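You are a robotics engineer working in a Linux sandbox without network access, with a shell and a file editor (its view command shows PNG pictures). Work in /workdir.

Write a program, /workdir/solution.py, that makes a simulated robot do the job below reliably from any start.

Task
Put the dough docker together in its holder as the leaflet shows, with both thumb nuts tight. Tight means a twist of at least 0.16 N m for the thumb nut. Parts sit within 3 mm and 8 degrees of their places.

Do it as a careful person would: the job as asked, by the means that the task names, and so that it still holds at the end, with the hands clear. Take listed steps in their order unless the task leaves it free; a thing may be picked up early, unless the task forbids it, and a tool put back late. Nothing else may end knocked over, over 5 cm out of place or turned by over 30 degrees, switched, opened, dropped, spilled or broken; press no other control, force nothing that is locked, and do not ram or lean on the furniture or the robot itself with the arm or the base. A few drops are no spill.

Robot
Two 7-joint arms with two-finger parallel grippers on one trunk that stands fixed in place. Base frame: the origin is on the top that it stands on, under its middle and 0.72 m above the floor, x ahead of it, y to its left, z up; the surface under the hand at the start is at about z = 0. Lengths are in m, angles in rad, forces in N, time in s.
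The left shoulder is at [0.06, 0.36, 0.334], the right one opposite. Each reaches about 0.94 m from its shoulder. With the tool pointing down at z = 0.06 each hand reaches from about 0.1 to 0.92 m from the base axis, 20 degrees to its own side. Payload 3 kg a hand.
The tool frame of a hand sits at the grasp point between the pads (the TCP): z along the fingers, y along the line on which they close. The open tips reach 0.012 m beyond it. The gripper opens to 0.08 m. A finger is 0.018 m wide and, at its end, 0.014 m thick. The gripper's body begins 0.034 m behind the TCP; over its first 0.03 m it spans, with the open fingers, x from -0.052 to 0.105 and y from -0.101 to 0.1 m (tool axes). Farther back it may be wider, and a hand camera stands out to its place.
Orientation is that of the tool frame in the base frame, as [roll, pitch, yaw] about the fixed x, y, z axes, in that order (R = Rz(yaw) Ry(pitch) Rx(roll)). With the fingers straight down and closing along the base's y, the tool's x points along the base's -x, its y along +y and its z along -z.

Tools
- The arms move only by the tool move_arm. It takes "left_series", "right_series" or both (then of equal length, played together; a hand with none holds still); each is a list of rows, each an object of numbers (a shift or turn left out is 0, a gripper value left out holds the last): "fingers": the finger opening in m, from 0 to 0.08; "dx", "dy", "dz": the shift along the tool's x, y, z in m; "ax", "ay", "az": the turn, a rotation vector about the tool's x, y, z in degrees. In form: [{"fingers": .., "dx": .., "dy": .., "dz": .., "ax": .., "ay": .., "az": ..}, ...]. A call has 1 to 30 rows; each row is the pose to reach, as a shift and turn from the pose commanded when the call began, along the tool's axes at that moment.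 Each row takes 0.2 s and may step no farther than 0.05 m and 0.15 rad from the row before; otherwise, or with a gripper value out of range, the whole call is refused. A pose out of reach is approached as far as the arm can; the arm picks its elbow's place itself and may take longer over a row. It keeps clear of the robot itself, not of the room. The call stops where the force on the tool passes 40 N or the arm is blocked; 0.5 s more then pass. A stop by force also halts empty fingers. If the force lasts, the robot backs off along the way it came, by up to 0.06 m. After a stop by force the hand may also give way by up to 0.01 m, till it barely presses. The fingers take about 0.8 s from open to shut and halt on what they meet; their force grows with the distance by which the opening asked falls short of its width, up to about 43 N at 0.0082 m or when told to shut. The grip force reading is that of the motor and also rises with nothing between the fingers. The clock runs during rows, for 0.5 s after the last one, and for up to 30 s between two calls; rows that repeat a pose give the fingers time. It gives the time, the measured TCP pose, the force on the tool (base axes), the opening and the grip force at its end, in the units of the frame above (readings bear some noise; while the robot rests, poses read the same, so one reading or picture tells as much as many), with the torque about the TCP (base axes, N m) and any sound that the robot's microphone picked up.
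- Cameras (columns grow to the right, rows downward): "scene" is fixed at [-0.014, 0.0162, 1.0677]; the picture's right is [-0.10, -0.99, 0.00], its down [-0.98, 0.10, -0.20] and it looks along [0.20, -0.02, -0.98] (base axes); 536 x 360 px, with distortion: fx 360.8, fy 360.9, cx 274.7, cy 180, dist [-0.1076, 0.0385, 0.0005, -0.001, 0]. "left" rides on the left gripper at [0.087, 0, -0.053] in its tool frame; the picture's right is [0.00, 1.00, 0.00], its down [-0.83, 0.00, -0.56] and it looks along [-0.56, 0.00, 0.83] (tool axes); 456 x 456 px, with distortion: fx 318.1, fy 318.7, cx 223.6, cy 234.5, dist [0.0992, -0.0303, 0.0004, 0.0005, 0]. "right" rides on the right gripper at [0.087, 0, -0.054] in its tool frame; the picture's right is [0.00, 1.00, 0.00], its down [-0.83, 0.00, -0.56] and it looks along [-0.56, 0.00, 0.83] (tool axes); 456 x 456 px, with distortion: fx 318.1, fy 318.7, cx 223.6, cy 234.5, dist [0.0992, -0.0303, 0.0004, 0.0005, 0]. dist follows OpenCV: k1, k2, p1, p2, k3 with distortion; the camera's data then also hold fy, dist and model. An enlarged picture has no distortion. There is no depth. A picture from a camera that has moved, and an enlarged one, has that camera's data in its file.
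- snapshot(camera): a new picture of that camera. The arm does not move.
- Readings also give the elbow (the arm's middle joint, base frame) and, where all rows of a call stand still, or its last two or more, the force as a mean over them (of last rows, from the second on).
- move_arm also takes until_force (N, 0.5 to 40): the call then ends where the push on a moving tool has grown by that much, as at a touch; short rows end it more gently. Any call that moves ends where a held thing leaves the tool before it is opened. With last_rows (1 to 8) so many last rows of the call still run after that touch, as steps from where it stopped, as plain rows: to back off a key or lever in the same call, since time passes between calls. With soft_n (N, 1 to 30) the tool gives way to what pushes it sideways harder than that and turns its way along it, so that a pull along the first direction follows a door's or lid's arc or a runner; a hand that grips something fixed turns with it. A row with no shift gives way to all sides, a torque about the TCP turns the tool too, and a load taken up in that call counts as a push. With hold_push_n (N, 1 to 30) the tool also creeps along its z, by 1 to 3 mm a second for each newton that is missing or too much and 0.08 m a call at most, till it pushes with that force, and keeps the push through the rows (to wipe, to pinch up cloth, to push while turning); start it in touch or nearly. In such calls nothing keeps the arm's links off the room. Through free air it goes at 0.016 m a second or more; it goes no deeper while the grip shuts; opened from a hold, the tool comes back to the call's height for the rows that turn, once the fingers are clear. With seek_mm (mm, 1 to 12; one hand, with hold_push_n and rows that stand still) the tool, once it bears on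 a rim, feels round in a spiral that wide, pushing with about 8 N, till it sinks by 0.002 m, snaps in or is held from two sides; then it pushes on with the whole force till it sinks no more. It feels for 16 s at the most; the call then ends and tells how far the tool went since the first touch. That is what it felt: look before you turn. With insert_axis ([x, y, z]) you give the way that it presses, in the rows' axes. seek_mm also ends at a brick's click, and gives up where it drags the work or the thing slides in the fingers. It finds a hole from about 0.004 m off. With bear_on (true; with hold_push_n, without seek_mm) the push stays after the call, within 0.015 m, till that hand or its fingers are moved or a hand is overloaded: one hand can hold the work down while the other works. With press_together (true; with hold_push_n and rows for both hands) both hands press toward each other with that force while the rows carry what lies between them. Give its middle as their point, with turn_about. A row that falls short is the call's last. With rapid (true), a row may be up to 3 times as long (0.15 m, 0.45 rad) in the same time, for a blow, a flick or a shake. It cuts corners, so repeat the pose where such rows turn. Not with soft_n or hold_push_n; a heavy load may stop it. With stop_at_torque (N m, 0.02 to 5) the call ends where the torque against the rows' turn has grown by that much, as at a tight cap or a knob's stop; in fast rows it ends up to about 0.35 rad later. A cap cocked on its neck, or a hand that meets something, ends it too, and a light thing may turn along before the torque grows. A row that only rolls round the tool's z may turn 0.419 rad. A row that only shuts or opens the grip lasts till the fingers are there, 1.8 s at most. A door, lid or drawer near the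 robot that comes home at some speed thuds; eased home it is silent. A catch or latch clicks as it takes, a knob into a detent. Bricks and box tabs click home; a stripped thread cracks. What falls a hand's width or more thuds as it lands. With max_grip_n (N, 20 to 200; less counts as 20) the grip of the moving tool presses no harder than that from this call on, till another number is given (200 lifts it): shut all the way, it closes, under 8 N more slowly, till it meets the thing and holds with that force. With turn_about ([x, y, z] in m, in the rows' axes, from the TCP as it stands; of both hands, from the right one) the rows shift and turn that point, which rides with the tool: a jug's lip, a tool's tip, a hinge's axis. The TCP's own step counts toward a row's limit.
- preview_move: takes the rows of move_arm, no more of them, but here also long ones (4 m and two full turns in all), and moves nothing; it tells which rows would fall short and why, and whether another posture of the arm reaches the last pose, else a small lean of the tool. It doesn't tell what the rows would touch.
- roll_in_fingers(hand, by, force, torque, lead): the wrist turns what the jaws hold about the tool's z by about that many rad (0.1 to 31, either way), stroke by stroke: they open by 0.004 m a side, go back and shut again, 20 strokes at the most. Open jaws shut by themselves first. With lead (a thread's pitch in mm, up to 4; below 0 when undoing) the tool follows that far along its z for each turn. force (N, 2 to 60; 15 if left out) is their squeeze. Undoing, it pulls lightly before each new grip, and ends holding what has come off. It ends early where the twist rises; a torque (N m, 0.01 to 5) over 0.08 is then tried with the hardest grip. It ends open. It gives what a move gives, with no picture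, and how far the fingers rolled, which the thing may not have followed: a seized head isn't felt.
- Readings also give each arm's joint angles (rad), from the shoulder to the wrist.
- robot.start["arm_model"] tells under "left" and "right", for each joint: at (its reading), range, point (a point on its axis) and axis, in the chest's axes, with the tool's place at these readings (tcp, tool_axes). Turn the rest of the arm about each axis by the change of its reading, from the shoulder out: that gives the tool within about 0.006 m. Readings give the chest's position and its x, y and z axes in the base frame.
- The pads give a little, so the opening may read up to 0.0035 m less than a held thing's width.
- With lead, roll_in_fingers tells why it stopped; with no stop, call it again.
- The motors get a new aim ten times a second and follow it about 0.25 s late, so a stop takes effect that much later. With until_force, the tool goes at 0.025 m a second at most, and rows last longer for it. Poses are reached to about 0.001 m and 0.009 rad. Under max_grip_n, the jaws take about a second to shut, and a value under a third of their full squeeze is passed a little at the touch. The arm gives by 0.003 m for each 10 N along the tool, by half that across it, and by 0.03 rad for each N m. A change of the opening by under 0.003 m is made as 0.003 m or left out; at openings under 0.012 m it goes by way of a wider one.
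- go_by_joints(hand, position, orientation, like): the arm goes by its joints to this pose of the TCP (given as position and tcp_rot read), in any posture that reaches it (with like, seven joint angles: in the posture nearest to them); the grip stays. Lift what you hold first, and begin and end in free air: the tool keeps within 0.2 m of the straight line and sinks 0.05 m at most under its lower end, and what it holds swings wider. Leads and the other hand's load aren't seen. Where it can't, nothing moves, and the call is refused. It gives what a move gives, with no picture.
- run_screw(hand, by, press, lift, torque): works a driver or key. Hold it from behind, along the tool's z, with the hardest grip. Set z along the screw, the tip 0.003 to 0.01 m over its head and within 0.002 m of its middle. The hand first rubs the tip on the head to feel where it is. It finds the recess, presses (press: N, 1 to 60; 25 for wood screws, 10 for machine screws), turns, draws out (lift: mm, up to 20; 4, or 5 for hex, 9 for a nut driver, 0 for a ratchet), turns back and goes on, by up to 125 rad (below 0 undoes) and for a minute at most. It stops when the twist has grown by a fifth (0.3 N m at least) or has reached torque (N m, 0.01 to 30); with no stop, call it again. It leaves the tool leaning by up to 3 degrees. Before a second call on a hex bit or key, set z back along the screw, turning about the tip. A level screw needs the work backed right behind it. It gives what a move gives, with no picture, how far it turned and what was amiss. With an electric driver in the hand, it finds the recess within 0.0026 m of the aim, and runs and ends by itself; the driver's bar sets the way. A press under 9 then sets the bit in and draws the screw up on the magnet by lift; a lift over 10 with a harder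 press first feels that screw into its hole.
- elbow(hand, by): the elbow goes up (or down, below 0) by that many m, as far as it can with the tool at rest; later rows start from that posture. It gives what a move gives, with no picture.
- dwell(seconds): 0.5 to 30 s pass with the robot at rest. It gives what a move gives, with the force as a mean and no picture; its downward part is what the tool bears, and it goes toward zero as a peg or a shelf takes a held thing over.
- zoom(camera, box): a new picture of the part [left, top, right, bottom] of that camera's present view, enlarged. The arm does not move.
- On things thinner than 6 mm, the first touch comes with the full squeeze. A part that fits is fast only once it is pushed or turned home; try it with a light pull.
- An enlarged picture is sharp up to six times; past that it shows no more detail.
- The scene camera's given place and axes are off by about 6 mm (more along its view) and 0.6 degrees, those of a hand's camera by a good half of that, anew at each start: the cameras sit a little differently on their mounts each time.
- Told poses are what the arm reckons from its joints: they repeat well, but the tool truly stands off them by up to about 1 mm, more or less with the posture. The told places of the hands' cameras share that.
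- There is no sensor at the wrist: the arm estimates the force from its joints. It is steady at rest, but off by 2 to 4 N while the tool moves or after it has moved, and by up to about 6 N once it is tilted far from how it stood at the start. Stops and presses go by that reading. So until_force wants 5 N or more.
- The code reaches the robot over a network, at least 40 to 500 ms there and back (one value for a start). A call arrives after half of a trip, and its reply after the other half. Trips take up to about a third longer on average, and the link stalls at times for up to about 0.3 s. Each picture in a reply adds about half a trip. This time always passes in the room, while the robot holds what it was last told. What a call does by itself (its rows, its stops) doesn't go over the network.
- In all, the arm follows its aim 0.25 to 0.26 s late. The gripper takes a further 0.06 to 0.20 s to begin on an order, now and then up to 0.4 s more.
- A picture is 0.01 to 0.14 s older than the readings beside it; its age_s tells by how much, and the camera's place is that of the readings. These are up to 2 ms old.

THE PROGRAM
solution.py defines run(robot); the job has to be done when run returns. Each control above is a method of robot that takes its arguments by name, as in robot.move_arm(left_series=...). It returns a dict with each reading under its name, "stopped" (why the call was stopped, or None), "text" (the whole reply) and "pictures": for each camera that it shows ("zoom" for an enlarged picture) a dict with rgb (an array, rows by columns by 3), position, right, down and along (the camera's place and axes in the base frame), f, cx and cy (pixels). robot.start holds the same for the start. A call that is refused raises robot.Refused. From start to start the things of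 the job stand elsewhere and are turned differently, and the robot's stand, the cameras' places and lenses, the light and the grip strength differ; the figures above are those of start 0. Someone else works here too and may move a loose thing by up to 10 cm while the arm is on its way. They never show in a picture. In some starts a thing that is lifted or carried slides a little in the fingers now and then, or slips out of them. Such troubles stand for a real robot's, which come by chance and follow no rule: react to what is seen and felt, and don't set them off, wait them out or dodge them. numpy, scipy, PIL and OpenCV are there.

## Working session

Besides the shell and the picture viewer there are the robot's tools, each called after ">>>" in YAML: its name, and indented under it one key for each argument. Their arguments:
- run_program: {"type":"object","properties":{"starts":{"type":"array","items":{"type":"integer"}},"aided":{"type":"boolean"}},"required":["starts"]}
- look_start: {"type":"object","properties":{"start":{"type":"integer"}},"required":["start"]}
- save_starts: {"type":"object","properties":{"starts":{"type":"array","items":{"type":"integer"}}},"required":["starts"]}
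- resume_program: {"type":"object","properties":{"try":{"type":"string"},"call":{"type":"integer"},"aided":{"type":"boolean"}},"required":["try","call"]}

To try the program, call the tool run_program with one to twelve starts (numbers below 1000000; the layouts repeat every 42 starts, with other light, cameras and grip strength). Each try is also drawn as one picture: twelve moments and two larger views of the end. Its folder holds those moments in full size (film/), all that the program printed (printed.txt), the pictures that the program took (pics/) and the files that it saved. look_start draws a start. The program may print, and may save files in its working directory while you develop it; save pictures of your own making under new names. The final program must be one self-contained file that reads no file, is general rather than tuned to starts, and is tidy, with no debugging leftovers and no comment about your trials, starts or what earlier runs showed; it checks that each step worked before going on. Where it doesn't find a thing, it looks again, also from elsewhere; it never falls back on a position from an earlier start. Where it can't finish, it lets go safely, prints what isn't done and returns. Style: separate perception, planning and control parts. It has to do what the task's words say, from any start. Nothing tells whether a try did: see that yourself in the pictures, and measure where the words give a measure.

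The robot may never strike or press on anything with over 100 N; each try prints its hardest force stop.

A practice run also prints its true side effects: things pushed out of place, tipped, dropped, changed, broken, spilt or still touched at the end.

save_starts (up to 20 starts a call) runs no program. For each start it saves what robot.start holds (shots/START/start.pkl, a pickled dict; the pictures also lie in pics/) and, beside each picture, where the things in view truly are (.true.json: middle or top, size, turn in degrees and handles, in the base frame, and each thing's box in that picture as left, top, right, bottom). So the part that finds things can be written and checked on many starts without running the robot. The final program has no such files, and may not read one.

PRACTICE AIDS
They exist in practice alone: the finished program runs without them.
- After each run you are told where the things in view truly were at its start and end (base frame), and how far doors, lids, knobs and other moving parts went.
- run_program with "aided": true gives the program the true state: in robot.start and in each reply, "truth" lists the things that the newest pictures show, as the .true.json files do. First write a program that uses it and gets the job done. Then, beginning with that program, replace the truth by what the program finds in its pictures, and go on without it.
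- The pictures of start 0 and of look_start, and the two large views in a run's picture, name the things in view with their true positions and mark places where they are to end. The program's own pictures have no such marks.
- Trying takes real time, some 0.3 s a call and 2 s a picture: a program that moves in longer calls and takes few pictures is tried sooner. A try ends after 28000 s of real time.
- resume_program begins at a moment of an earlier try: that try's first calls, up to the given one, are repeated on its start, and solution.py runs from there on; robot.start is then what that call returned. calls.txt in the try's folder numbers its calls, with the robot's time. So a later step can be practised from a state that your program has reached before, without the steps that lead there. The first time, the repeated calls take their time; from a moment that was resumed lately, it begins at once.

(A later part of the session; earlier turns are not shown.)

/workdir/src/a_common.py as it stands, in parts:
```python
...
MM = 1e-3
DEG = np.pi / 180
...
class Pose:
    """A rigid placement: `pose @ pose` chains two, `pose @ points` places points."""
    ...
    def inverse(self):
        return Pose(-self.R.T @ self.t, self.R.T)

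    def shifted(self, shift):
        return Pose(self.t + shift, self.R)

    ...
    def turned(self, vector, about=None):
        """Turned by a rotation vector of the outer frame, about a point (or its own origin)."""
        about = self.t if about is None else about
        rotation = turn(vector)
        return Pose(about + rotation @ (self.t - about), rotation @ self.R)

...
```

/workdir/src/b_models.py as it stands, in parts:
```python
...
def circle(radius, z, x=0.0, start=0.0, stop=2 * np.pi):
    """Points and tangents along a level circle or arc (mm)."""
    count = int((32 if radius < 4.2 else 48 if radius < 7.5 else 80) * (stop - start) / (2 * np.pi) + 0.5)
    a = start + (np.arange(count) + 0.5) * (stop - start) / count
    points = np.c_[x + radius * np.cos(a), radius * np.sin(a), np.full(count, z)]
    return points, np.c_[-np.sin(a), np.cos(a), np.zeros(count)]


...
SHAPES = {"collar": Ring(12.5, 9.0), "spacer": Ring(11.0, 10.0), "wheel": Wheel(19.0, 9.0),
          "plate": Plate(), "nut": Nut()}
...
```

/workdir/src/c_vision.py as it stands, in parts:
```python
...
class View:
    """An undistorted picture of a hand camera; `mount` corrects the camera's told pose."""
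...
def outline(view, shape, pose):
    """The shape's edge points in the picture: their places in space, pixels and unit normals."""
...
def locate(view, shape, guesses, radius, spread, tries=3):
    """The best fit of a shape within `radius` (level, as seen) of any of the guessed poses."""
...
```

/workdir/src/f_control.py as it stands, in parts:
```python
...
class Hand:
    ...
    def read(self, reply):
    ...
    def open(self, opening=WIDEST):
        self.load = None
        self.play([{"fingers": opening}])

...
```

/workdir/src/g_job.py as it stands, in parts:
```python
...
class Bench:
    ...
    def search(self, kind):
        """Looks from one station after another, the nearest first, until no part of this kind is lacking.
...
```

```bash
cd /workdir && f(){ sed 's/ q \[[^]]*\]//' | cut -c1-${1:-190}; }; awk "/>> put_on \['plate'/{f=1} f{print} /put_on \['nut'/{exit}" runs/038_start58/dev.log | f 150 | grep -v ">> measure_held" | head -100; echo; awk "/>> put_on \['nut'/{f=1} f{print} />> tighten/{f=0}" runs/038_start62/dev.log | f 150 | grep -v ">> measure_held" | grep -A45 "fit Frame" | head -90
```

```text
 859.7 >> put_on ['plate', 0, 0.0]
 859.7 >> best_way []
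 859.7 << best_way plate [399.3, -305.7, 9.0] y94.6 l0.0 -> left [379.3, -307.3, 13.5] h-85.4 t0.0 o80 w28 cost 1.80 None
 863.7 #478 move l [229.1, -80.8, 280.0] h0.7 t0.1 w79.9 F [0.1, 1.3, -0.5] Mz -0.04   
 867.5 #479 go_b l [379.0, -307.2, 279.4] h-85.3 t0.3 w79.9 F [0.6, 0.2, -0.4] Mz -0.3   
 873.4 #481 move l [381.5, -308.8, 44.3] h-83.8 t-0.3 w79.9 F [0.2, 0.6, 0.5] Mz -0.17   
 873.4 #482 fit plate 0.94 [399.9, -306.2, 9.9] y94.6 l0.1 d [-0.0, -0.6, 0.9]
 876.0 #483 move l [379.4, -307.5, 13.4] h-85.6 t-0.2 w79.9 F [0.3, 0.3, 0.2] Mz 0.04 {'until_force': 8}  
 880.0 #484 move l [379.6, -307.7, 13.4] h-85.5 t-0.2 w25.4 F [0.0, 0.4, 0.6] Mz 0.01   
 882.6 #485 move l [378.5, -308.3, 280.6] h-85.5 t0.2 w25.2 F [0.7, 1.0, -0.9] Mz -0.27   
 885.6 #486 go_b l [269.3, -80.4, 279.9] h0.6 t-0.3 w25.2 F [0.3, 1.3, 0.0] Mz -0.01   
 885.6 #487 fit Frame 0.78 [230.0, -80.4, 163.5] y0.6 l1.2 d [0.2, 0.4, 0.0]
 885.6 #488 fit plate 0.32 [260.7, -81.2, 275.5] y-179.1 l4.0 d [-8.7, -0.8, -1.0]
 885.6 #489 fit plate 0.36 [259.7, -81.4, 276.5] y-178.6 l3.1 d [-9.7, -1.0, -0.0]
 885.6 << measure_held [-0.1 -0.   3.4] [-0.003 -0.002 -1.   ]
 889.2 #490 move l [255.9, -80.1, 191.0] h0.5 t-0.2 w25.2 F [0.5, 1.1, 0.6] Mz 0.04   
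 889.2 #491 fit plate 0.19 [247.5, -80.8, 186.3] y-180.0 l1.0 d [-8.5, -0.7, -1.3]
 889.2 #492 fit plate 0.34 [248.1, -80.4, 185.5] y-178.9 l1.3 d [-7.8, -0.3, -2.1]
 889.2 << measure_held [-0.1 -0.   3.4] [-0.003 -0.002 -1.   ]
 891.0 #493 move l [255.7, -80.0, 180.9] h0.5 t-0.2 w25.2 F [0.5, 2.0, 0.9] Mz -0.05   
 891.0 >> lower []
 891.9 #494 move l [256.0, -80.5, 178.5] h0.5 t-0.2 w25.2 F [0.9, 1.5, 0.9] Mz 0.0 {'until_force': 8}  
 893.7 #495 move l [256.0, -80.3, 163.0] h0.8 t0.1 w25.2 F [0.5, 1.5, 0.4] Mz -0.07 {'until_force': 8} stopped in row 5 (left hand): the force on the 
 894.7 #496 move l [255.7, -79.8, 178.2] h0.8 t0.1 w25.2 F [0.7, 1.1, -1.3] Mz -0.29   
 895.6 #497 move l [256.8, -80.1, 178.1] h0.4 t-0.4 w25.2 F [-0.1, 1.4, -1.2] Mz -0.24   
 897.6 #498 move l [257.0, -80.3, 162.8] h0.6 t-0.1 w25.2 F [-0.4, 0.9, -0.7] Mz -0.08 {'until_force': 8} stopped in row 5 (left hand): the force on t
 898.6 #499 move l [256.6, -79.7, 178.4] h0.6 t-0.1 w25.2 F [0.1, 0.8, -1.1] Mz -0.19   
 899.5 #500 move l [255.7, -79.8, 178.2] h0.6 t-0.1 w25.2 F [0.2, 0.9, -0.9] Mz -0.1   
 900.4 #501 move l [254.8, -79.7, 178.4] h0.7 t-0.1 w25.2 F [0.6, 0.7, -1.1] Mz -0.12   
 902.3 #502 move l [254.8, -79.9, 162.9] h0.6 t-0.1 w25.2 F [-0.2, 1.6, -1.1] Mz -0.08 {'until_force': 8} stopped in row 5 (left hand): the force on t
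 903.2 #503 move l [255.1, -79.7, 177.8] h0.6 t-0.1 w25.2 F [0.6, 1.8, -1.9] Mz 0.03   
 904.2 #504 move l [255.9, -81.0, 178.3] h0.7 t-0.1 w25.2 F [0.4, 1.9, -1.7] Mz 0.12   
 906.1 #505 move l [256.9, -81.2, 162.6] h0.6 t-0.1 w25.2 F [-0.6, 1.2, -0.6] Mz -0.08 {'until_force': 8} stopped in row 5 (left hand): the force on t
 907.0 #506 move l [256.5, -81.3, 178.9] h0.6 t-0.1 w25.2 F [0.4, 1.0, -0.6] Mz -0.13   
 908.0 #507 move l [256.6, -79.1, 178.4] h0.2 t-0.5 w25.2 F [0.1, 0.7, -0.5] Mz 0.03   
 910.0 #508 move l [256.1, -79.9, 162.7] h0.7 t0.1 w25.2 F [0.6, -0.1, 0.2] Mz -0.13 {'until_force': 8} stopped in row 5 (left hand): the force on the
 910.9 #509 move l [256.0, -78.9, 178.3] h0.8 t0.1 w25.2 F [0.0, 0.5, -1.1] Mz -0.14   
 911.8 #510 move l [254.7, -80.9, 177.9] h0.3 t-0.4 w25.2 F [0.1, 1.3, -1.0] Mz 0.02   
 912.8 #511 move l [255.8, -80.6, 179.3] h0.8 t-0.4 w25.2 F [0.0, 0.8, -1.2] Mz -0.01   
 913.7 #512 move l [254.8, -80.8, 178.3] h0.3 t0.1 w25.2 F [0.8, 1.0, -1.3] Mz -0.19   
 915.6 #513 move l [255.0, -80.8, 162.6] h0.7 t-0.2 w25.2 F [0.0, 0.6, -0.4] Mz -0.09 {'until_force': 8} stopped in row 5 (left hand): the force on th
 916.6 #514 move l [255.0, -80.4, 178.5] h0.7 t-0.2 w25.2 F [-0.1, 0.4, -1.1] Mz -0.16   
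 916.6 << lower False trim [0. 0. 0.]
 917.9 #515 move l [254.9, -80.4, 193.3] h0.7 t-0.2 w25.2 F [0.8, 1.5, -0.8] Mz -0.1   
 919.3 #516 move l [255.1, -80.6, 280.1] h0.7 t-0.2 w25.2 F [-0.2, 1.3, -0.4] Mz -0.16   
 920.2 #517 move l [269.9, -80.0, 279.7] h0.7 t-0.1 w25.2 F [0.5, 1.0, -1.2] Mz -0.08   
 920.2 #518 fit Frame 0.76 [230.2, -80.4, 163.4] y0.6 l1.3 d [0.2, -0.0, 0.0]
 920.2 #519 fit plate 0.45 [262.9, -80.7, 275.8] y-178.2 l2.5 d [-7.1, -0.7, -0.5]
 920.2 << measure_held [ 7.  -0.6  3.8] [-0.044 -0.014 -0.999]
 923.4 #520 move l [262.8, -79.4, 192.4] h-0.8 t-2.4 w25.2 F [0.5, -0.3, 1.2] Mz -0.2   
 923.4 #521 fit plate 0.42 [255.6, -80.4, 188.2] y-179.5 l1.2 d [-0.4, -0.4, -0.0]
 923.4 << measure_held [ 7.4 -1.   3.9] [-0.061 -0.007 -0.998]
 924.7 #522 move l [263.0, -79.6, 182.8] h-0.8 t-3.5 w25.2 F [-0.1, 1.6, 3.8] Mz -0.26   
 924.7 >> lower []
 925.7 #523 move l [263.7, -79.9, 181.2] h-0.8 t-3.5 w25.2 F [-2.1, 1.9, 7.8] Mz -0.3 {'until_force': 8}  
 926.6 #524 move l [263.9, -79.6, 181.1] h-0.6 t-3.5 w25.2 F [-1.4, 0.9, 11.4] Mz -0.17   
 927.5 #525 move l [263.8, -79.8, 181.1] h-0.6 t-3.6 w25.2 F [0.8, 1.9, 15.5] Mz -0.22   
 928.5 #526 move l [263.8, -80.1, 181.0] h-0.6 t-3.7 w25.2 F [0.3, 2.6, 19.5] Mz -0.22   
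 929.8 #527 move l [262.8, -78.8, 178.9] h-0.7 t-3.6 w25.2 F [0.8, 1.1, 0.3] Mz -0.2 {'until_force': 8} stopped in row 3 (left hand): the force on the
 930.7 #528 move l [262.0, -77.7, 180.4] h-0.7 t-3.6 w25.2 F [1.3, 0.6, -0.2] Mz -0.15   
 931.7 #529 move l [264.8, -79.6, 179.4] h-0.7 t-3.1 w25.2 F [1.8, 0.8, -0.4] Mz 0.02   
 932.6 #530 move l [264.1, -78.5, 179.0] h-0.7 t-3.6 w25.2 F [1.7, 0.7, -0.5] Mz -0.02   
 933.5 #531 move l [264.0, -79.0, 179.0] h-0.7 t-3.6 w25.2 F [1.6, 0.7, -0.3] Mz -0.06   
 934.8 #532 move l [264.5, -80.0, 178.8] h-0.7 t-3.7 w25.2 F [1.5, 0.6, -0.3] Mz -0.08 {'until_force': 8} stopped in row 3 (left hand): the force on t
 935.7 #533 move l [264.7, -79.3, 179.6] h-0.7 t-3.6 w25.2 F [1.4, 0.4, -0.7] Mz -0.07   
 936.6 #534 move l [262.4, -78.4, 179.0] h-0.7 t-3.6 w25.2 F [1.4, 0.4, -0.4] Mz -0.02   
 937.9 #535 move l [262.6, -79.0, 178.8] h-0.6 t-3.8 w25.2 F [1.2, 0.7, 0.2] Mz -0.09 {'until_force': 8} stopped in row 3 (left hand): the force on th
 938.8 #536 move l [262.8, -79.1, 179.0] h-1.1 t-3.4 w25.2 F [1.3, 0.6, -0.1] Mz -0.17   
 939.8 #537 move l [262.6, -79.2, 179.9] h-0.6 t-3.4 w25.2 F [1.5, 0.9, -0.6] Mz -0.15   
 940.7 #538 move l [263.7, -80.7, 179.0] h-0.7 t-3.8 w25.2 F [1.1, 0.8, -0.5] Mz -0.06   
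 941.6 #539 move l [264.1, -80.4, 179.2] h-0.6 t-3.4 w25.2 F [0.8, 0.7, -0.2] Mz 0.02   
 942.9 #540 move l [264.1, -80.5, 179.1] h-0.7 t-3.4 w25.2 F [0.5, 1.1, 0.6] Mz -0.05 {'until_force': 8} stopped in row 3 (left hand): the force on th
 943.8 #541 move l [264.0, -80.4, 179.1] h-0.7 t-3.4 w25.2 F [0.3, 1.3, 0.4] Mz -0.04   
 944.7 #542 move l [263.3, -78.3, 179.0] h-0.7 t-3.4 w25.2 F [0.7, 0.8, 0.3] Mz -0.15   
 946.0 #543 move l [263.5, -78.3, 178.9] h-0.6 t-3.6 w25.2 F [-0.1, 0.4, 0.8] Mz -0.17 {'until_force': 8} stopped in row 3 (left hand): the force on t
 946.9 #544 move l [263.5, -78.4, 178.9] h-0.7 t-3.7 w25.2 F [0.1, 0.6, -0.2] Mz -0.19   
 947.8 #545 move l [262.2, -79.5, 179.7] h-0.7 t-3.7 w25.2 F [0.0, 0.3, -0.4] Mz -0.1   
 948.8 #546 move l [263.5, -79.4, 179.7] h-1.2 t-3.1 w25.2 F [-0.2, 0.4, -0.3] Mz -0.22   
 949.7 #547 move l [262.2, -80.8, 178.7] h-0.7 t-3.7 w25.2 F [0.3, 0.3, 0.3] Mz -0.26   
 950.9 #548 move l [262.4, -81.1, 178.7] h-0.7 t-3.7 w25.2 F [0.4, 0.2, 0.5] Mz -0.2 {'until_force': 8} stopped in row 3 (left hand): the force on the
 951.9 #549 move l [262.4, -80.7, 179.7] h-0.7 t-3.7 w25.2 F [0.4, 0.1, -0.8] Mz -0.19   
 951.9 << lower False trim [0. 0. 0.]
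 953.2 #550 move l [262.2, -80.2, 193.3] h-0.7 t-3.7 w25.2 F [0.4, 0.9, -0.9] Mz -0.12   
 954.5 #551 move l [262.1, -79.5, 279.5] h-0.7 t-3.7 w25.2 F [0.3, 0.7, -0.3] Mz -0.26   
 954.5 #552 fit Frame 0.79 [230.1, -80.6, 163.5] y0.6 l1.1 d [-0.2, -0.2, 0.1]
 954.5 #553 fit plate 0.42 [258.2, -79.6, 274.7] y-179.6 l1.6 d [3.2, 0.8, -0.5]
 954.5 << measure_held [ 4.2 -0.2  4.6] [-0.058  0.023 -0.998]
 957.8 #554 move l [259.5, -80.9, 192.0] h-0.7 t-3.1 w25.2 F [1.2, 0.8, -0.3] Mz -0.28   
 957.8 #555 fit plate 0.54 [258.2, -80.7, 185.9] y179.7 l0.3 d [2.7, 0.3, -1.3]
 957.8 << measure_held [1.6 0.1 6. ] [-0.054  0.02  -0.998]
 959.1 #556 move l [257.7, -81.2, 184.4] h0.3 t-3.1 w25.2 F [1.0, 1.1, -0.6] Mz -0.17   
 959.1 >> lower []
 960.1 #557 move l [257.9, -80.1, 181.0] h0.3 t-3.1 w25.2 F [0.5, 1.4, -0.3] Mz -0.2 {'until_force': 8}  
 961.0 #558 move l [256.6, -81.2, 181.1] h0.4 t-3.1 w25.2 F [0.3, 1.4, -0.6] Mz -0.2   
 961.9 #559 move l [257.9, -79.9, 181.0] h0.4 t-3.1 w25.2 F [0.0, 1.7, -0.4] Mz -0.16   
 962.9 #560 move l [257.5, -81.1, 180.9] h0.4 t-3.1 w25.2 F [-0.3, 2.2, 0.0] Mz -0.15   
 964.0 #561 move l [257.9, -81.3, 178.9] h0.3 t-3.2 w25.2 F [0.4, 2.2, -0.2] Mz -0.21 {'until_force': 8} stopped in row 2 (left hand): the force on th
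 965.0 #562 move l [257.6, -80.2, 180.9] h0.4 t-3.1 w25.2 F [0.0, 2.0, -1.3] Mz -0.31   
 965.9 #563 move l [258.7, -80.9, 181.6] h0.0 t-3.1 w25.2 F [-0.6, 1.7, -1.8] Mz -0.15   
 966.9 #564 move l [258.0, -81.1, 180.9] h0.0 t-3.1 w25.2 F [-0.6, 1.4, -1.5] Mz -0.1   

 912.4 #480 fit Frame 0.82 [230.2, -79.8, 163.9] y-0.5 l0.5 d [0.3, 0.2, -0.0]
 912.4 #480 fit Frame 0.66 [229.3, -79.8, 163.9] y-0.2 l0.1 d [-0.9, -0.0, 0.0]
 912.4 #481 fit nut 0.77 [269.2, -80.5, 279.2] y131.8 l0.1 d [-1.0, 0.2, 0.2]
 912.4 << measure_held [0.2 0.2 0.1] [-0.006 -0.    -1.   ]
 915.5 #482 move l [281.7, -80.0, 195.5] h0.0 t-0.3 w25.2 F [-0.5, 0.1, 1.3] Mz 0.03   
 915.5 #483 fit nut 0.81 [281.4, -80.0, 194.7] y128.5 l0.0 d [-0.1, -0.1, -0.7]
 915.5 << measure_held [0.3 0.  0.8] [-0.005 -0.003 -1.   ]
 916.8 #484 move l [281.6, -80.4, 185.9] h0.0 t-0.3 w25.2 F [0.4, 0.3, 1.0] Mz 0.03   
 916.8 >> lower []
 917.8 #485 move l [281.0, -79.4, 183.1] h-0.5 t-0.3 w25.2 F [-0.2, -1.0, 1.5] Mz 0.09 {'until_force': 8}  
 918.7 #486 move l [281.7, -80.2, 182.9] h-0.5 t-0.3 w25.2 F [-0.3, -0.2, 1.5] Mz 0.1   
 920.0 #487 move l [281.7, -80.9, 175.7] h-0.0 t-0.4 w25.2 F [-0.6, 0.2, 6.0] Mz 0.13 {'until_force': 8}  
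 920.0 << lower False trim [0. 0. 0.]
 922.0 #488 move l [281.7, -80.0, 191.4] h-0.0 t-0.4 w25.2 F [-0.5, 0.0, 0.2] Mz -0.05   
 923.4 #489 move l [282.4, -80.6, 279.7] h-0.0 t-0.4 w25.2 F [-0.5, -0.5, 0.6] Mz 0.03   
 924.4 #490 move l [268.4, -80.3, 279.8] h-0.1 t-0.2 w25.2 F [-0.2, 0.0, 0.0] Mz 0.09   
 924.4 #491 fit Frame 0.86 [230.7, -79.5, 163.8] y-0.2 l0.4 d [1.4, 0.3, -0.1]
 924.4 #491 fit Frame 0.71 [230.0, -79.6, 163.9] y0.0 l0.2 d [-0.7, -0.0, 0.0]
 924.4 #492 fit nut 0.79 [268.6, -80.4, 279.4] y124.2 l0.3 d [0.5, -0.1, 0.5]
 924.4 << measure_held [-0.2 -0.1  0.4] [-0.008 -0.002 -1.   ]
 927.5 #493 move l [282.2, -79.5, 194.8] h-0.0 t-0.4 w25.2 F [0.1, 0.1, 0.9] Mz 0.1   
 927.5 #494 fit nut 0.81 [282.3, -79.3, 194.5] y120.0 l0.1 d [-0.1, 0.3, 0.0]
 927.5 << measure_held [-0.1  0.2  0.3] [-0.006 -0.003 -1.   ]
 928.9 #495 move l [282.2, -79.5, 185.6] h-0.0 t-0.5 w25.2 F [-0.5, 0.4, 1.0] Mz 0.14   
 928.9 >> lower []
 929.8 #496 move l [281.7, -79.7, 182.7] h0.0 t-0.1 w25.2 F [0.2, -0.6, 0.2] Mz 0.17 {'until_force': 8}  
 931.2 #497 move l [282.1, -79.9, 175.7] h0.0 t-0.5 w25.2 F [-1.2, -0.1, 1.4] Mz 0.04 {'until_force': 8} stopped in row 3 (left hand): the force on th
 931.2 << lower True trim [0. 0. 0.]
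 932.4 #498 move l [282.1, -79.9, 175.7] h0.0 t-0.5 w38.0 F [-1.0, -0.3, 1.4] Mz 0.05   
 933.9 #499 move l [281.9, -79.7, 214.6] h0.0 t-0.5 w80.0 F [-0.4, -1.0, 0.4] Mz -0.06   
 933.9 #500 fit nut 0.81 [281.8, -79.6, 175.7] y0.0 l0.4 d [-0.2, -0.1, 0.3]
 933.9 #500 fit nut 0.80 [282.1, -79.6, 175.4] y-2.0 l0.2 d [0.1, -0.1, 1.4]
 933.9 #500 fit nut 0.83 [281.6, -79.6, 176.0] y1.6 l0.6 d [-0.5, -0.1, -0.9]
 933.9 << put_on 
 933.9 >> tighten []
1116.2 >> put_on ['nut', 0]
1116.2 >> best_way []
1116.2 << best_way nut [494.4, -41.2, 16.0] y0.0 l0.0 -> left [494.4, -41.2, 17.0] h-105.0 t0.0 o38 w26 cost 0.49 None
1118.5 #639 move l [282.0, -79.0, 280.1] h-42.9 t0.2 w80.0 F [-0.1, -1.3, 0.8] Mz -0.05   
1121.4 #640 go_b l [494.6, -41.2, 280.0] h-105.0 t-0.2 w80.0 F [-0.6, 1.0, 0.6] Mz -0.02   
1127.0 #642 move l [494.9, -38.5, 46.7] h-104.9 t0.1 w39.4 F [0.7, -0.1, 1.6] Mz 0.03   
1127.0 #643 fit nut 0.81 [495.1, -40.5, 17.0] y2.7 l0.2 d [-0.3, -0.5, 17.0]
1129.6 #644 move l [495.8, -40.5, 17.8] h-104.9 t0.3 w39.4 F [-0.3, -0.4, 2.7] Mz -0.02 {'until_force': 8}  
1131.5 #645 move l [495.7, -40.5, 17.7] h-104.9 t0.3 w24.9 F [-0.2, -0.3, 2.5] Mz -0.01   
1133.8 #646 move l [495.5, -39.7, 280.1] h-104.9 t0.3 w24.9 F [-0.1, -1.1, 1.4] Mz -0.06   
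1137.6 #647 go_b l [269.8, -79.3, 279.6] h-0.1 t0.3 w24.9 F [0.1, -0.1, 1.6] Mz 0.09   
1137.6 #648 fit Frame 0.73 [228.8, -78.9, 164.0] y-0.9 l0.7 d [-1.2, 0.7, 0.0]
1137.6 #648 fit Frame 0.46 [229.1, -79.5, 164.0] y-1.0 l0.7 d [0.3, -0.6, 0.0]
1137.6 #649 fit nut 0.79 [268.8, -79.3, 278.5] y103.6 l0.0 d [-1.2, 0.0, -0.4]
1137.6 << measure_held [1.  0.  1.1] [ 0.004  0.003 -1.   ]
1140.9 #650 move l [230.8, -80.0, 196.0] h-0.7 t0.2 w24.9 F [0.6, -0.4, 2.2] Mz 0.07   
1140.9 #651 fit nut 0.74 [229.8, -79.5, 195.6] y99.0 l0.3 d [0.0, 0.4, 0.7]
1140.9 << measure_held [1.  0.4 0.4] [-0.002  0.003 -1.   ]
1142.2 #652 move l [229.9, -79.9, 185.4] h-1.0 t-0.2 w24.9 F [0.9, -1.4, 0.0] Mz -0.03   
1142.2 >> lower []
1143.1 #653 move l [230.4, -79.2, 183.2] h-1.0 t-0.1 w24.9 F [-0.5, -0.6, 2.2] Mz 0.05 {'until_force': 8}  
1144.0 #654 move l [230.3, -80.6, 183.0] h-1.0 t-0.2 w24.9 F [-0.5, -0.4, 2.2] Mz 0.03   
1144.9 #655 move l [230.1, -79.9, 183.0] h-1.0 t0.2 w24.9 F [-0.8, -0.4, 1.3] Mz -0.01   
1146.5 #656 move l [229.8, -80.5, 176.3] h-0.8 t-0.1 w24.9 F [-0.7, -0.7, 1.9] Mz 0.05 {'until_force': 8} stopped in row 3 (left hand): the force on t
1146.5 << lower True trim [0. 0. 0.]
1147.7 #657 move l [229.8, -80.2, 176.2] h-0.9 t-0.1 w37.7 F [-0.2, -0.8, 1.0] Mz 0.05   
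1149.2 #658 move l [229.8, -79.7, 214.0] h-0.9 t-0.1 w79.5 F [-0.4, -1.5, 0.9] Mz -0.05   
1149.2 #659 fit nut 0.88 [228.5, -79.9, 176.2] y1.6 l0.4 d [-0.6, -0.5, 0.6]
1149.2 #659 fit nut 0.87 [228.6, -79.9, 176.0] y2.7 l0.3 d [-0.5, -0.5, 1.9]
1149.2 #659 fit nut 0.87 [228.4, -79.9, 176.3] y-0.0 l0.5 d [-0.8, -0.5, -0.8]
1149.2 << put_on 
1149.2 >> tighten []
```

```bash
cd /workdir && python3 - <<'EOF'
import cv2,numpy as np
ims=[cv2.resize(cv2.imread(f'runs/038_start58/v/{n:04d}.jpg'),(456,456)) for n in (482,488,489,492,519,555)]
cv2.imwrite('/tmp/a.png',np.vstack([np.hstack(ims[:3]),np.hstack(ims[3:])]))
EOF
python3 - <<'EOF'
import glob,re,numpy as np,collections
S=collections.defaultdict(list)
for L in sorted(glob.glob('/workdir/runs/03[0-9]_start*/dev.log')):
    lines=open(L).read().split('\n')
    for i,l in enumerate(lines):
        if '>> measure_held' in l:
            m=re.search(r"#(\d+) fit (\w+) (\S+) .* d \[(.*)\]",lines[i+1])
            if m:
                S[m.group(2)].append(float(m.group(3)))
                if float(m.group(3))<0.45 or (m.group(2)=='plate' and np.linalg.norm(eval(m.group(4)))>2.5): print(L[14:25],m.groups(),lines[i+2][8:90])
for k,v in S.items(): print(k,len(v),np.round(np.quantile(v,[0,.02,.1,.5,1]),2))
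EOF
f(){ sed 's/ q \[[^]]*\]//' | cut -c1-${1:-190}; }; awk "/>> put_on \['plate'/{f=1} f{print} /put_on \['nut'/{exit}" runs/038_start58/dev.log | f 150 | grep -v ">> measure_held" | tail -n +101
```

```text
037_start48 ('996', 'nut', '0.42', '-6.9, -0.4, -1.5') < measure_held [ 6.6 -0.5  2. ] [-0.052  0.01  -0.999]
037_start52 ('555', 'plate', '0.86', '-0.6, -0.4, -4.0') < measure_held [ 0.7 -0.4  9. ] [-0.014  0.004 -1.   ]
038_start58 ('488', 'plate', '0.32', '-8.7, -0.8, -1.0') 489 fit plate 0.36 [259.7, -81.4, 276.5] y-178.6 l3.1 d [-9.7, -1.0, -0.0]
038_start58 ('491', 'plate', '0.19', '-8.5, -0.7, -1.3') 492 fit plate 0.34 [248.1, -80.4, 185.5] y-178.9 l1.3 d [-7.8, -0.3, -2.1]
038_start58 ('519', 'plate', '0.45', '-7.1, -0.7, -0.5') < measure_held [ 7.  -0.6  3.8] [-0.044 -0.014 -0.999]
038_start58 ('521', 'plate', '0.42', '-0.4, -0.4, -0.0') < measure_held [ 7.4 -1.   3.9] [-0.061 -0.007 -0.998]
038_start58 ('553', 'plate', '0.42', '3.2, 0.8, -0.5') < measure_held [ 4.2 -0.2  4.6] [-0.058  0.023 -0.998]
038_start58 ('555', 'plate', '0.54', '2.7, 0.3, -1.3') < measure_held [1.6 0.1 6. ] [-0.054  0.02  -0.998]
collar 182 [0.72 0.74 0.79 0.86 0.93]
wheel 552 [0.66 0.7  0.74 0.78 0.84]
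spacer 464 [0.73 0.76 0.8  0.85 0.92]
plate 98 [0.19 0.41 0.71 0.86 0.93]
nut 198 [0.42 0.64 0.73 0.81 0.9 ]
 967.8 #565 move l [258.2, -80.0, 180.9] h0.6 t-3.1 w25.2 F [-0.3, 1.5, -1.4] Mz -0.06   
 969.0 #566 move l [258.1, -80.4, 178.9] h0.6 t-3.1 w25.2 F [-0.2, 1.3, -0.6] Mz -0.02 {'until_force': 8} stopped in row 2 (left hand): the force on t
 969.9 #567 move l [258.2, -80.2, 180.9] h0.6 t-3.1 w25.2 F [0.1, 1.7, -1.7] Mz -0.02   
 970.9 #568 move l [257.3, -80.3, 180.7] h0.6 t-3.1 w25.2 F [0.5, 1.7, -1.3] Mz 0.01   
 971.8 #569 move l [256.2, -80.2, 181.5] h0.0 t-3.1 w25.2 F [0.8, 1.7, -1.5] Mz -0.14   
 972.7 #570 move l [256.1, -79.7, 180.9] h0.0 t-3.1 w25.2 F [0.8, 1.2, -1.4] Mz -0.13   
 974.5 #571 move l [256.9, -80.1, 160.3] h0.6 t-3.1 w25.2 F [0.1, 0.8, -0.9] Mz -0.14 {'until_force': 8}  
 974.5 << lower True trim [-0.4  0.3  0. ]
 976.0 #572 move l [256.9, -80.1, 160.3] h0.6 t-3.1 w40.1 F [0.4, 0.9, -0.7] Mz -0.15   
 977.7 #573 move l [256.5, -80.4, 213.7] h0.6 t-3.1 w79.9 F [0.6, 0.3, -1.0] Mz -0.33   
 977.7 #574 fit plate 0.65 [256.9, -79.5, 153.2] y0.6 l0.2 d [0.9, 0.9, -1.3]
 977.7 #574 fit plate 0.65 [257.1, -79.5, 153.0] y0.6 l0.3 d [1.0, 0.9, 0.0]
 977.7 #574 fit plate 0.65 [256.7, -79.5, 153.5] y0.6 l0.2 d [0.7, 0.9, -2.5]
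 977.7 << put_on 
 977.7 >> put_on ['nut', 1]
```

View /tmp/a.png

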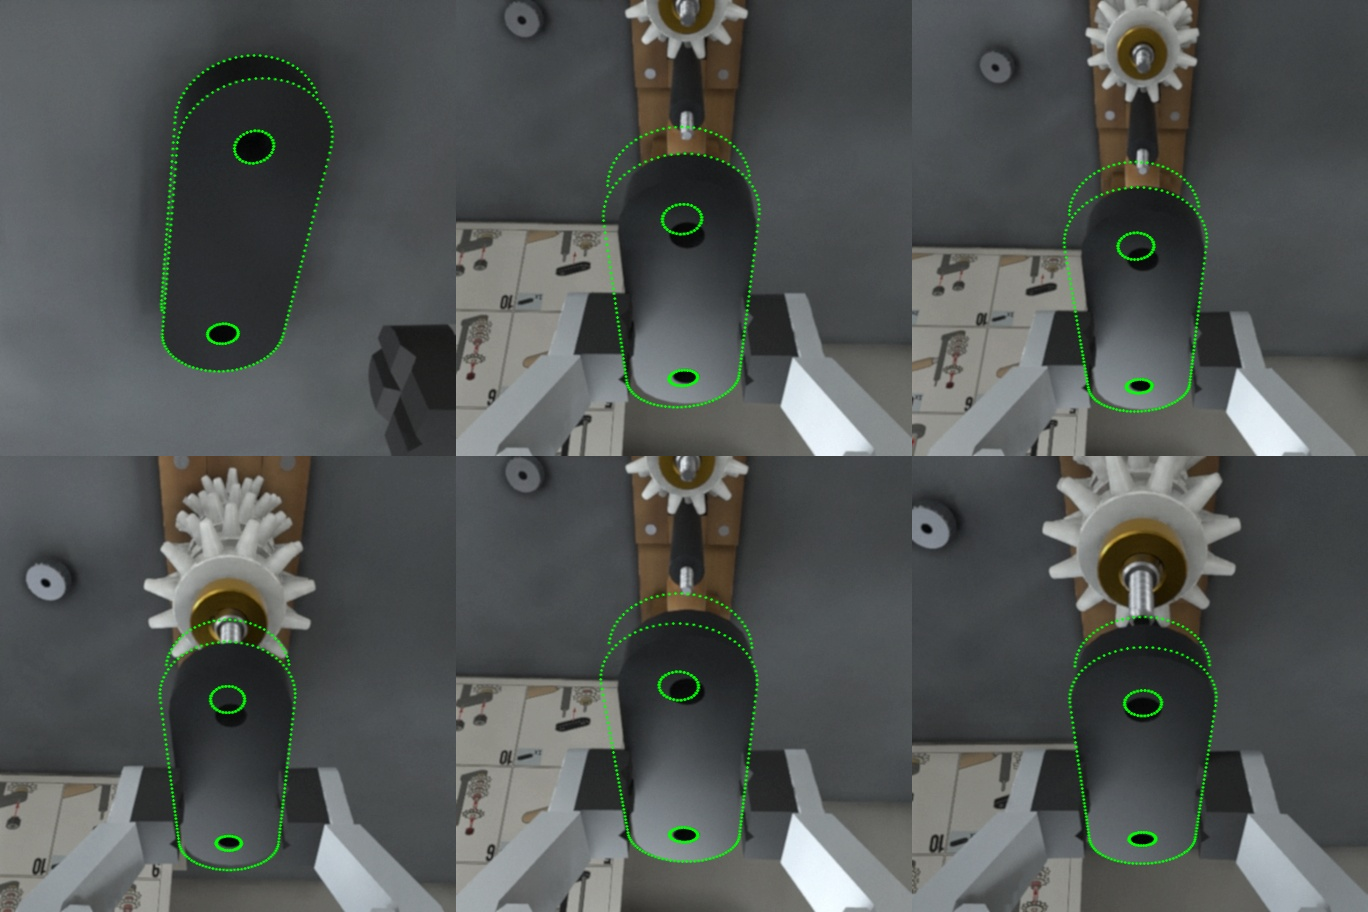

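```bash
cd /workdir && cat > t27.py <<'EOF'
import glob,pickle,numpy as np,time
src=''.join(open(f).read() for f in sorted(glob.glob('/workdir/src/[a-c]*.py'))); exec(src)
ims=[]
for run,kind,ns,held in (('038_start58','plate',(488,489,492,519,521,553,555),(0,0,0.0034)),('037_start48','nut',(996,),(0,0,0.001))):
  for n in ns:
    D=pickle.load(open('/workdir/runs/%s/v/%04d.pkl'%(run,n),'rb')); view=View(D['pic'],Pose(*D['mount'])); tool=Pose(*D['tool'])
    H=Pose(held,np.diag([1.,-1,-1])); shape=SHAPES[kind]; t=time.time()
    gs=[tool@H.turned(np.array([0,p*DEG,0]),np.zeros(3)).shifted((0,0,s*MM)) for p in (-24,-16,-8,0,8,16,24) for s in (0,3,6)]
    f=locate(view,shape,gs,0.014,(0.004,0.004,0.002,0.1,0.1,0.1),tries=8)
    h=tool.inverse()@f.pose
    print(n,'%.2f'%f.score,np.round(h.t*1e3,1),np.round(h.R[:,2],3),'%.1fs'%(time.time()-t))
    im=np.ascontiguousarray((np.clip(view.image**2-0.01,0,1)*255).astype(np.uint8)[:,:,::-1])
    for p in outline(view,shape,f.pose)[1]: cv2.circle(im,tuple(np.round(p*16).astype(int).tolist()),10,(0,255,0),-1,cv2.LINE_AA,4)
    ims.append(cv2.resize(im,(380,380)))
cv2.imwrite('/tmp/a.png',np.vstack([np.hstack(ims[:4]),np.hstack(ims[4:])]))
EOF
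python3 t27.py; sed -n 1,95p src/a_common.py
```

```text
488 0.83 [-0.2 -0.1  9.8] [-0.013 -0.021 -1.   ] 0.6s
489 0.83 [-0.3 -0.   9.8] [-0.012 -0.022 -1.   ] 0.6s
492 0.79 [0.1 0.1 9.7] [-0.012 -0.013 -1.   ] 0.6s
519 0.84 [-0.3  0.3  9.2] [-0.001 -0.012 -1.   ] 0.6s
521 0.78 [-0.1 -0.   9.7] [-0.005 -0.008 -1.   ] 0.6s
553 0.67 [-0.5  0.1  4.4] [ 0.014 -0.021 -1.   ] 0.6s
555 0.52 [-0.1 -0.4  4.2] [ 0.021  0.005 -1.   ] 0.5s
996 0.83 [-0.5 -0.3  6.9] [ 0.009 -0.001 -1.   ] 0.2s
"""Puts the dough docker together in its holder and tightens its two thumb nuts.

The file has four parts: perception (what the hand cameras show), planning (which hand goes
where, clear of what), control (the calls to the robot) and the job itself.
Lengths are in metres and angles in radians unless a name or a comment says otherwise.
"""
from copy import copy
from dataclasses import dataclass, replace
from functools import cached_property

import cv2
import numpy as np
from scipy.optimize import least_squares
from scipy.spatial import cKDTree
from scipy.spatial.transform import Rotation

MM = 1e-3
DEG = np.pi / 180
UP = np.array([0.0, 0.0, 1.0])
SIDES = ("left", "right")


def turn(vector):
    """The rotation matrix of a rotation vector."""
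    return cv2.Rodrigues(np.asarray(vector, float))[0]


def turn_vector(matrix):
    return Rotation.from_matrix(matrix).as_rotvec()


def wrap(angle, period=2 * np.pi):
    return (angle + period / 2) % period - period / 2


def apart(one, other):
    """The level distance between two points."""
    return float(np.linalg.norm((one - other)[:2]))


class Pose:
    """A rigid placement: `pose @ pose` chains two, `pose @ points` places points."""

    def __init__(self, t=(0.0, 0.0, 0.0), R=None):
        self.t = np.array(t, float)
        self.R = np.eye(3) if R is None else np.array(R, float)

    def __matmul__(self, other):
        if isinstance(other, Pose):
            return Pose(self @ other.t, self.R @ other.R)
        return np.asarray(other, float) @ self.R.T + self.t

    def inverse(self):
        return Pose(-self.R.T @ self.t, self.R.T)

    def shifted(self, shift):
        return Pose(self.t + shift, self.R)

    def at_height(self, z):
        return Pose([self.t[0], self.t[1], z], self.R)

    def turned(self, vector, about=None):
        """Turned by a rotation vector of the outer frame, about a point (or its own origin)."""
        about = self.t if about is None else about
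        rotation = turn(vector)
        return Pose(about + rotation @ (self.t - about), rotation @ self.R)

    @property
    def yaw(self):
        return float(np.arctan2(self.R[1, 0], self.R[0, 0]))

    @property
    def lean(self):
        """The angle between its z axis and the vertical."""
        return float(np.arccos(np.clip(self.R[2, 2], -1, 1)))


def upright(position, yaw=0.0):
    return Pose(position, turn(yaw * UP))


def pointing_down(yaw, tilt=0.0):
    """Tool axes with the camera behind the fingers as seen along `yaw`; `tilt` raises the camera."""
    return turn(yaw * UP) @ np.diag([-1.0, 1.0, -1.0]) @ turn([0.0, tilt, 0.0])


def heading(tool):
    """The yaw of a tool pose, as `pointing_down` counts it."""
    return float(np.arctan2(-tool.R[0, 1], tool.R[1, 1]))


def tilt_of(tool):
    """The tilt of a tool pose, as `pointing_down` counts it."""
    return float(np.arctan2(tool.R[2, 0], -tool.R[2, 2]))
```

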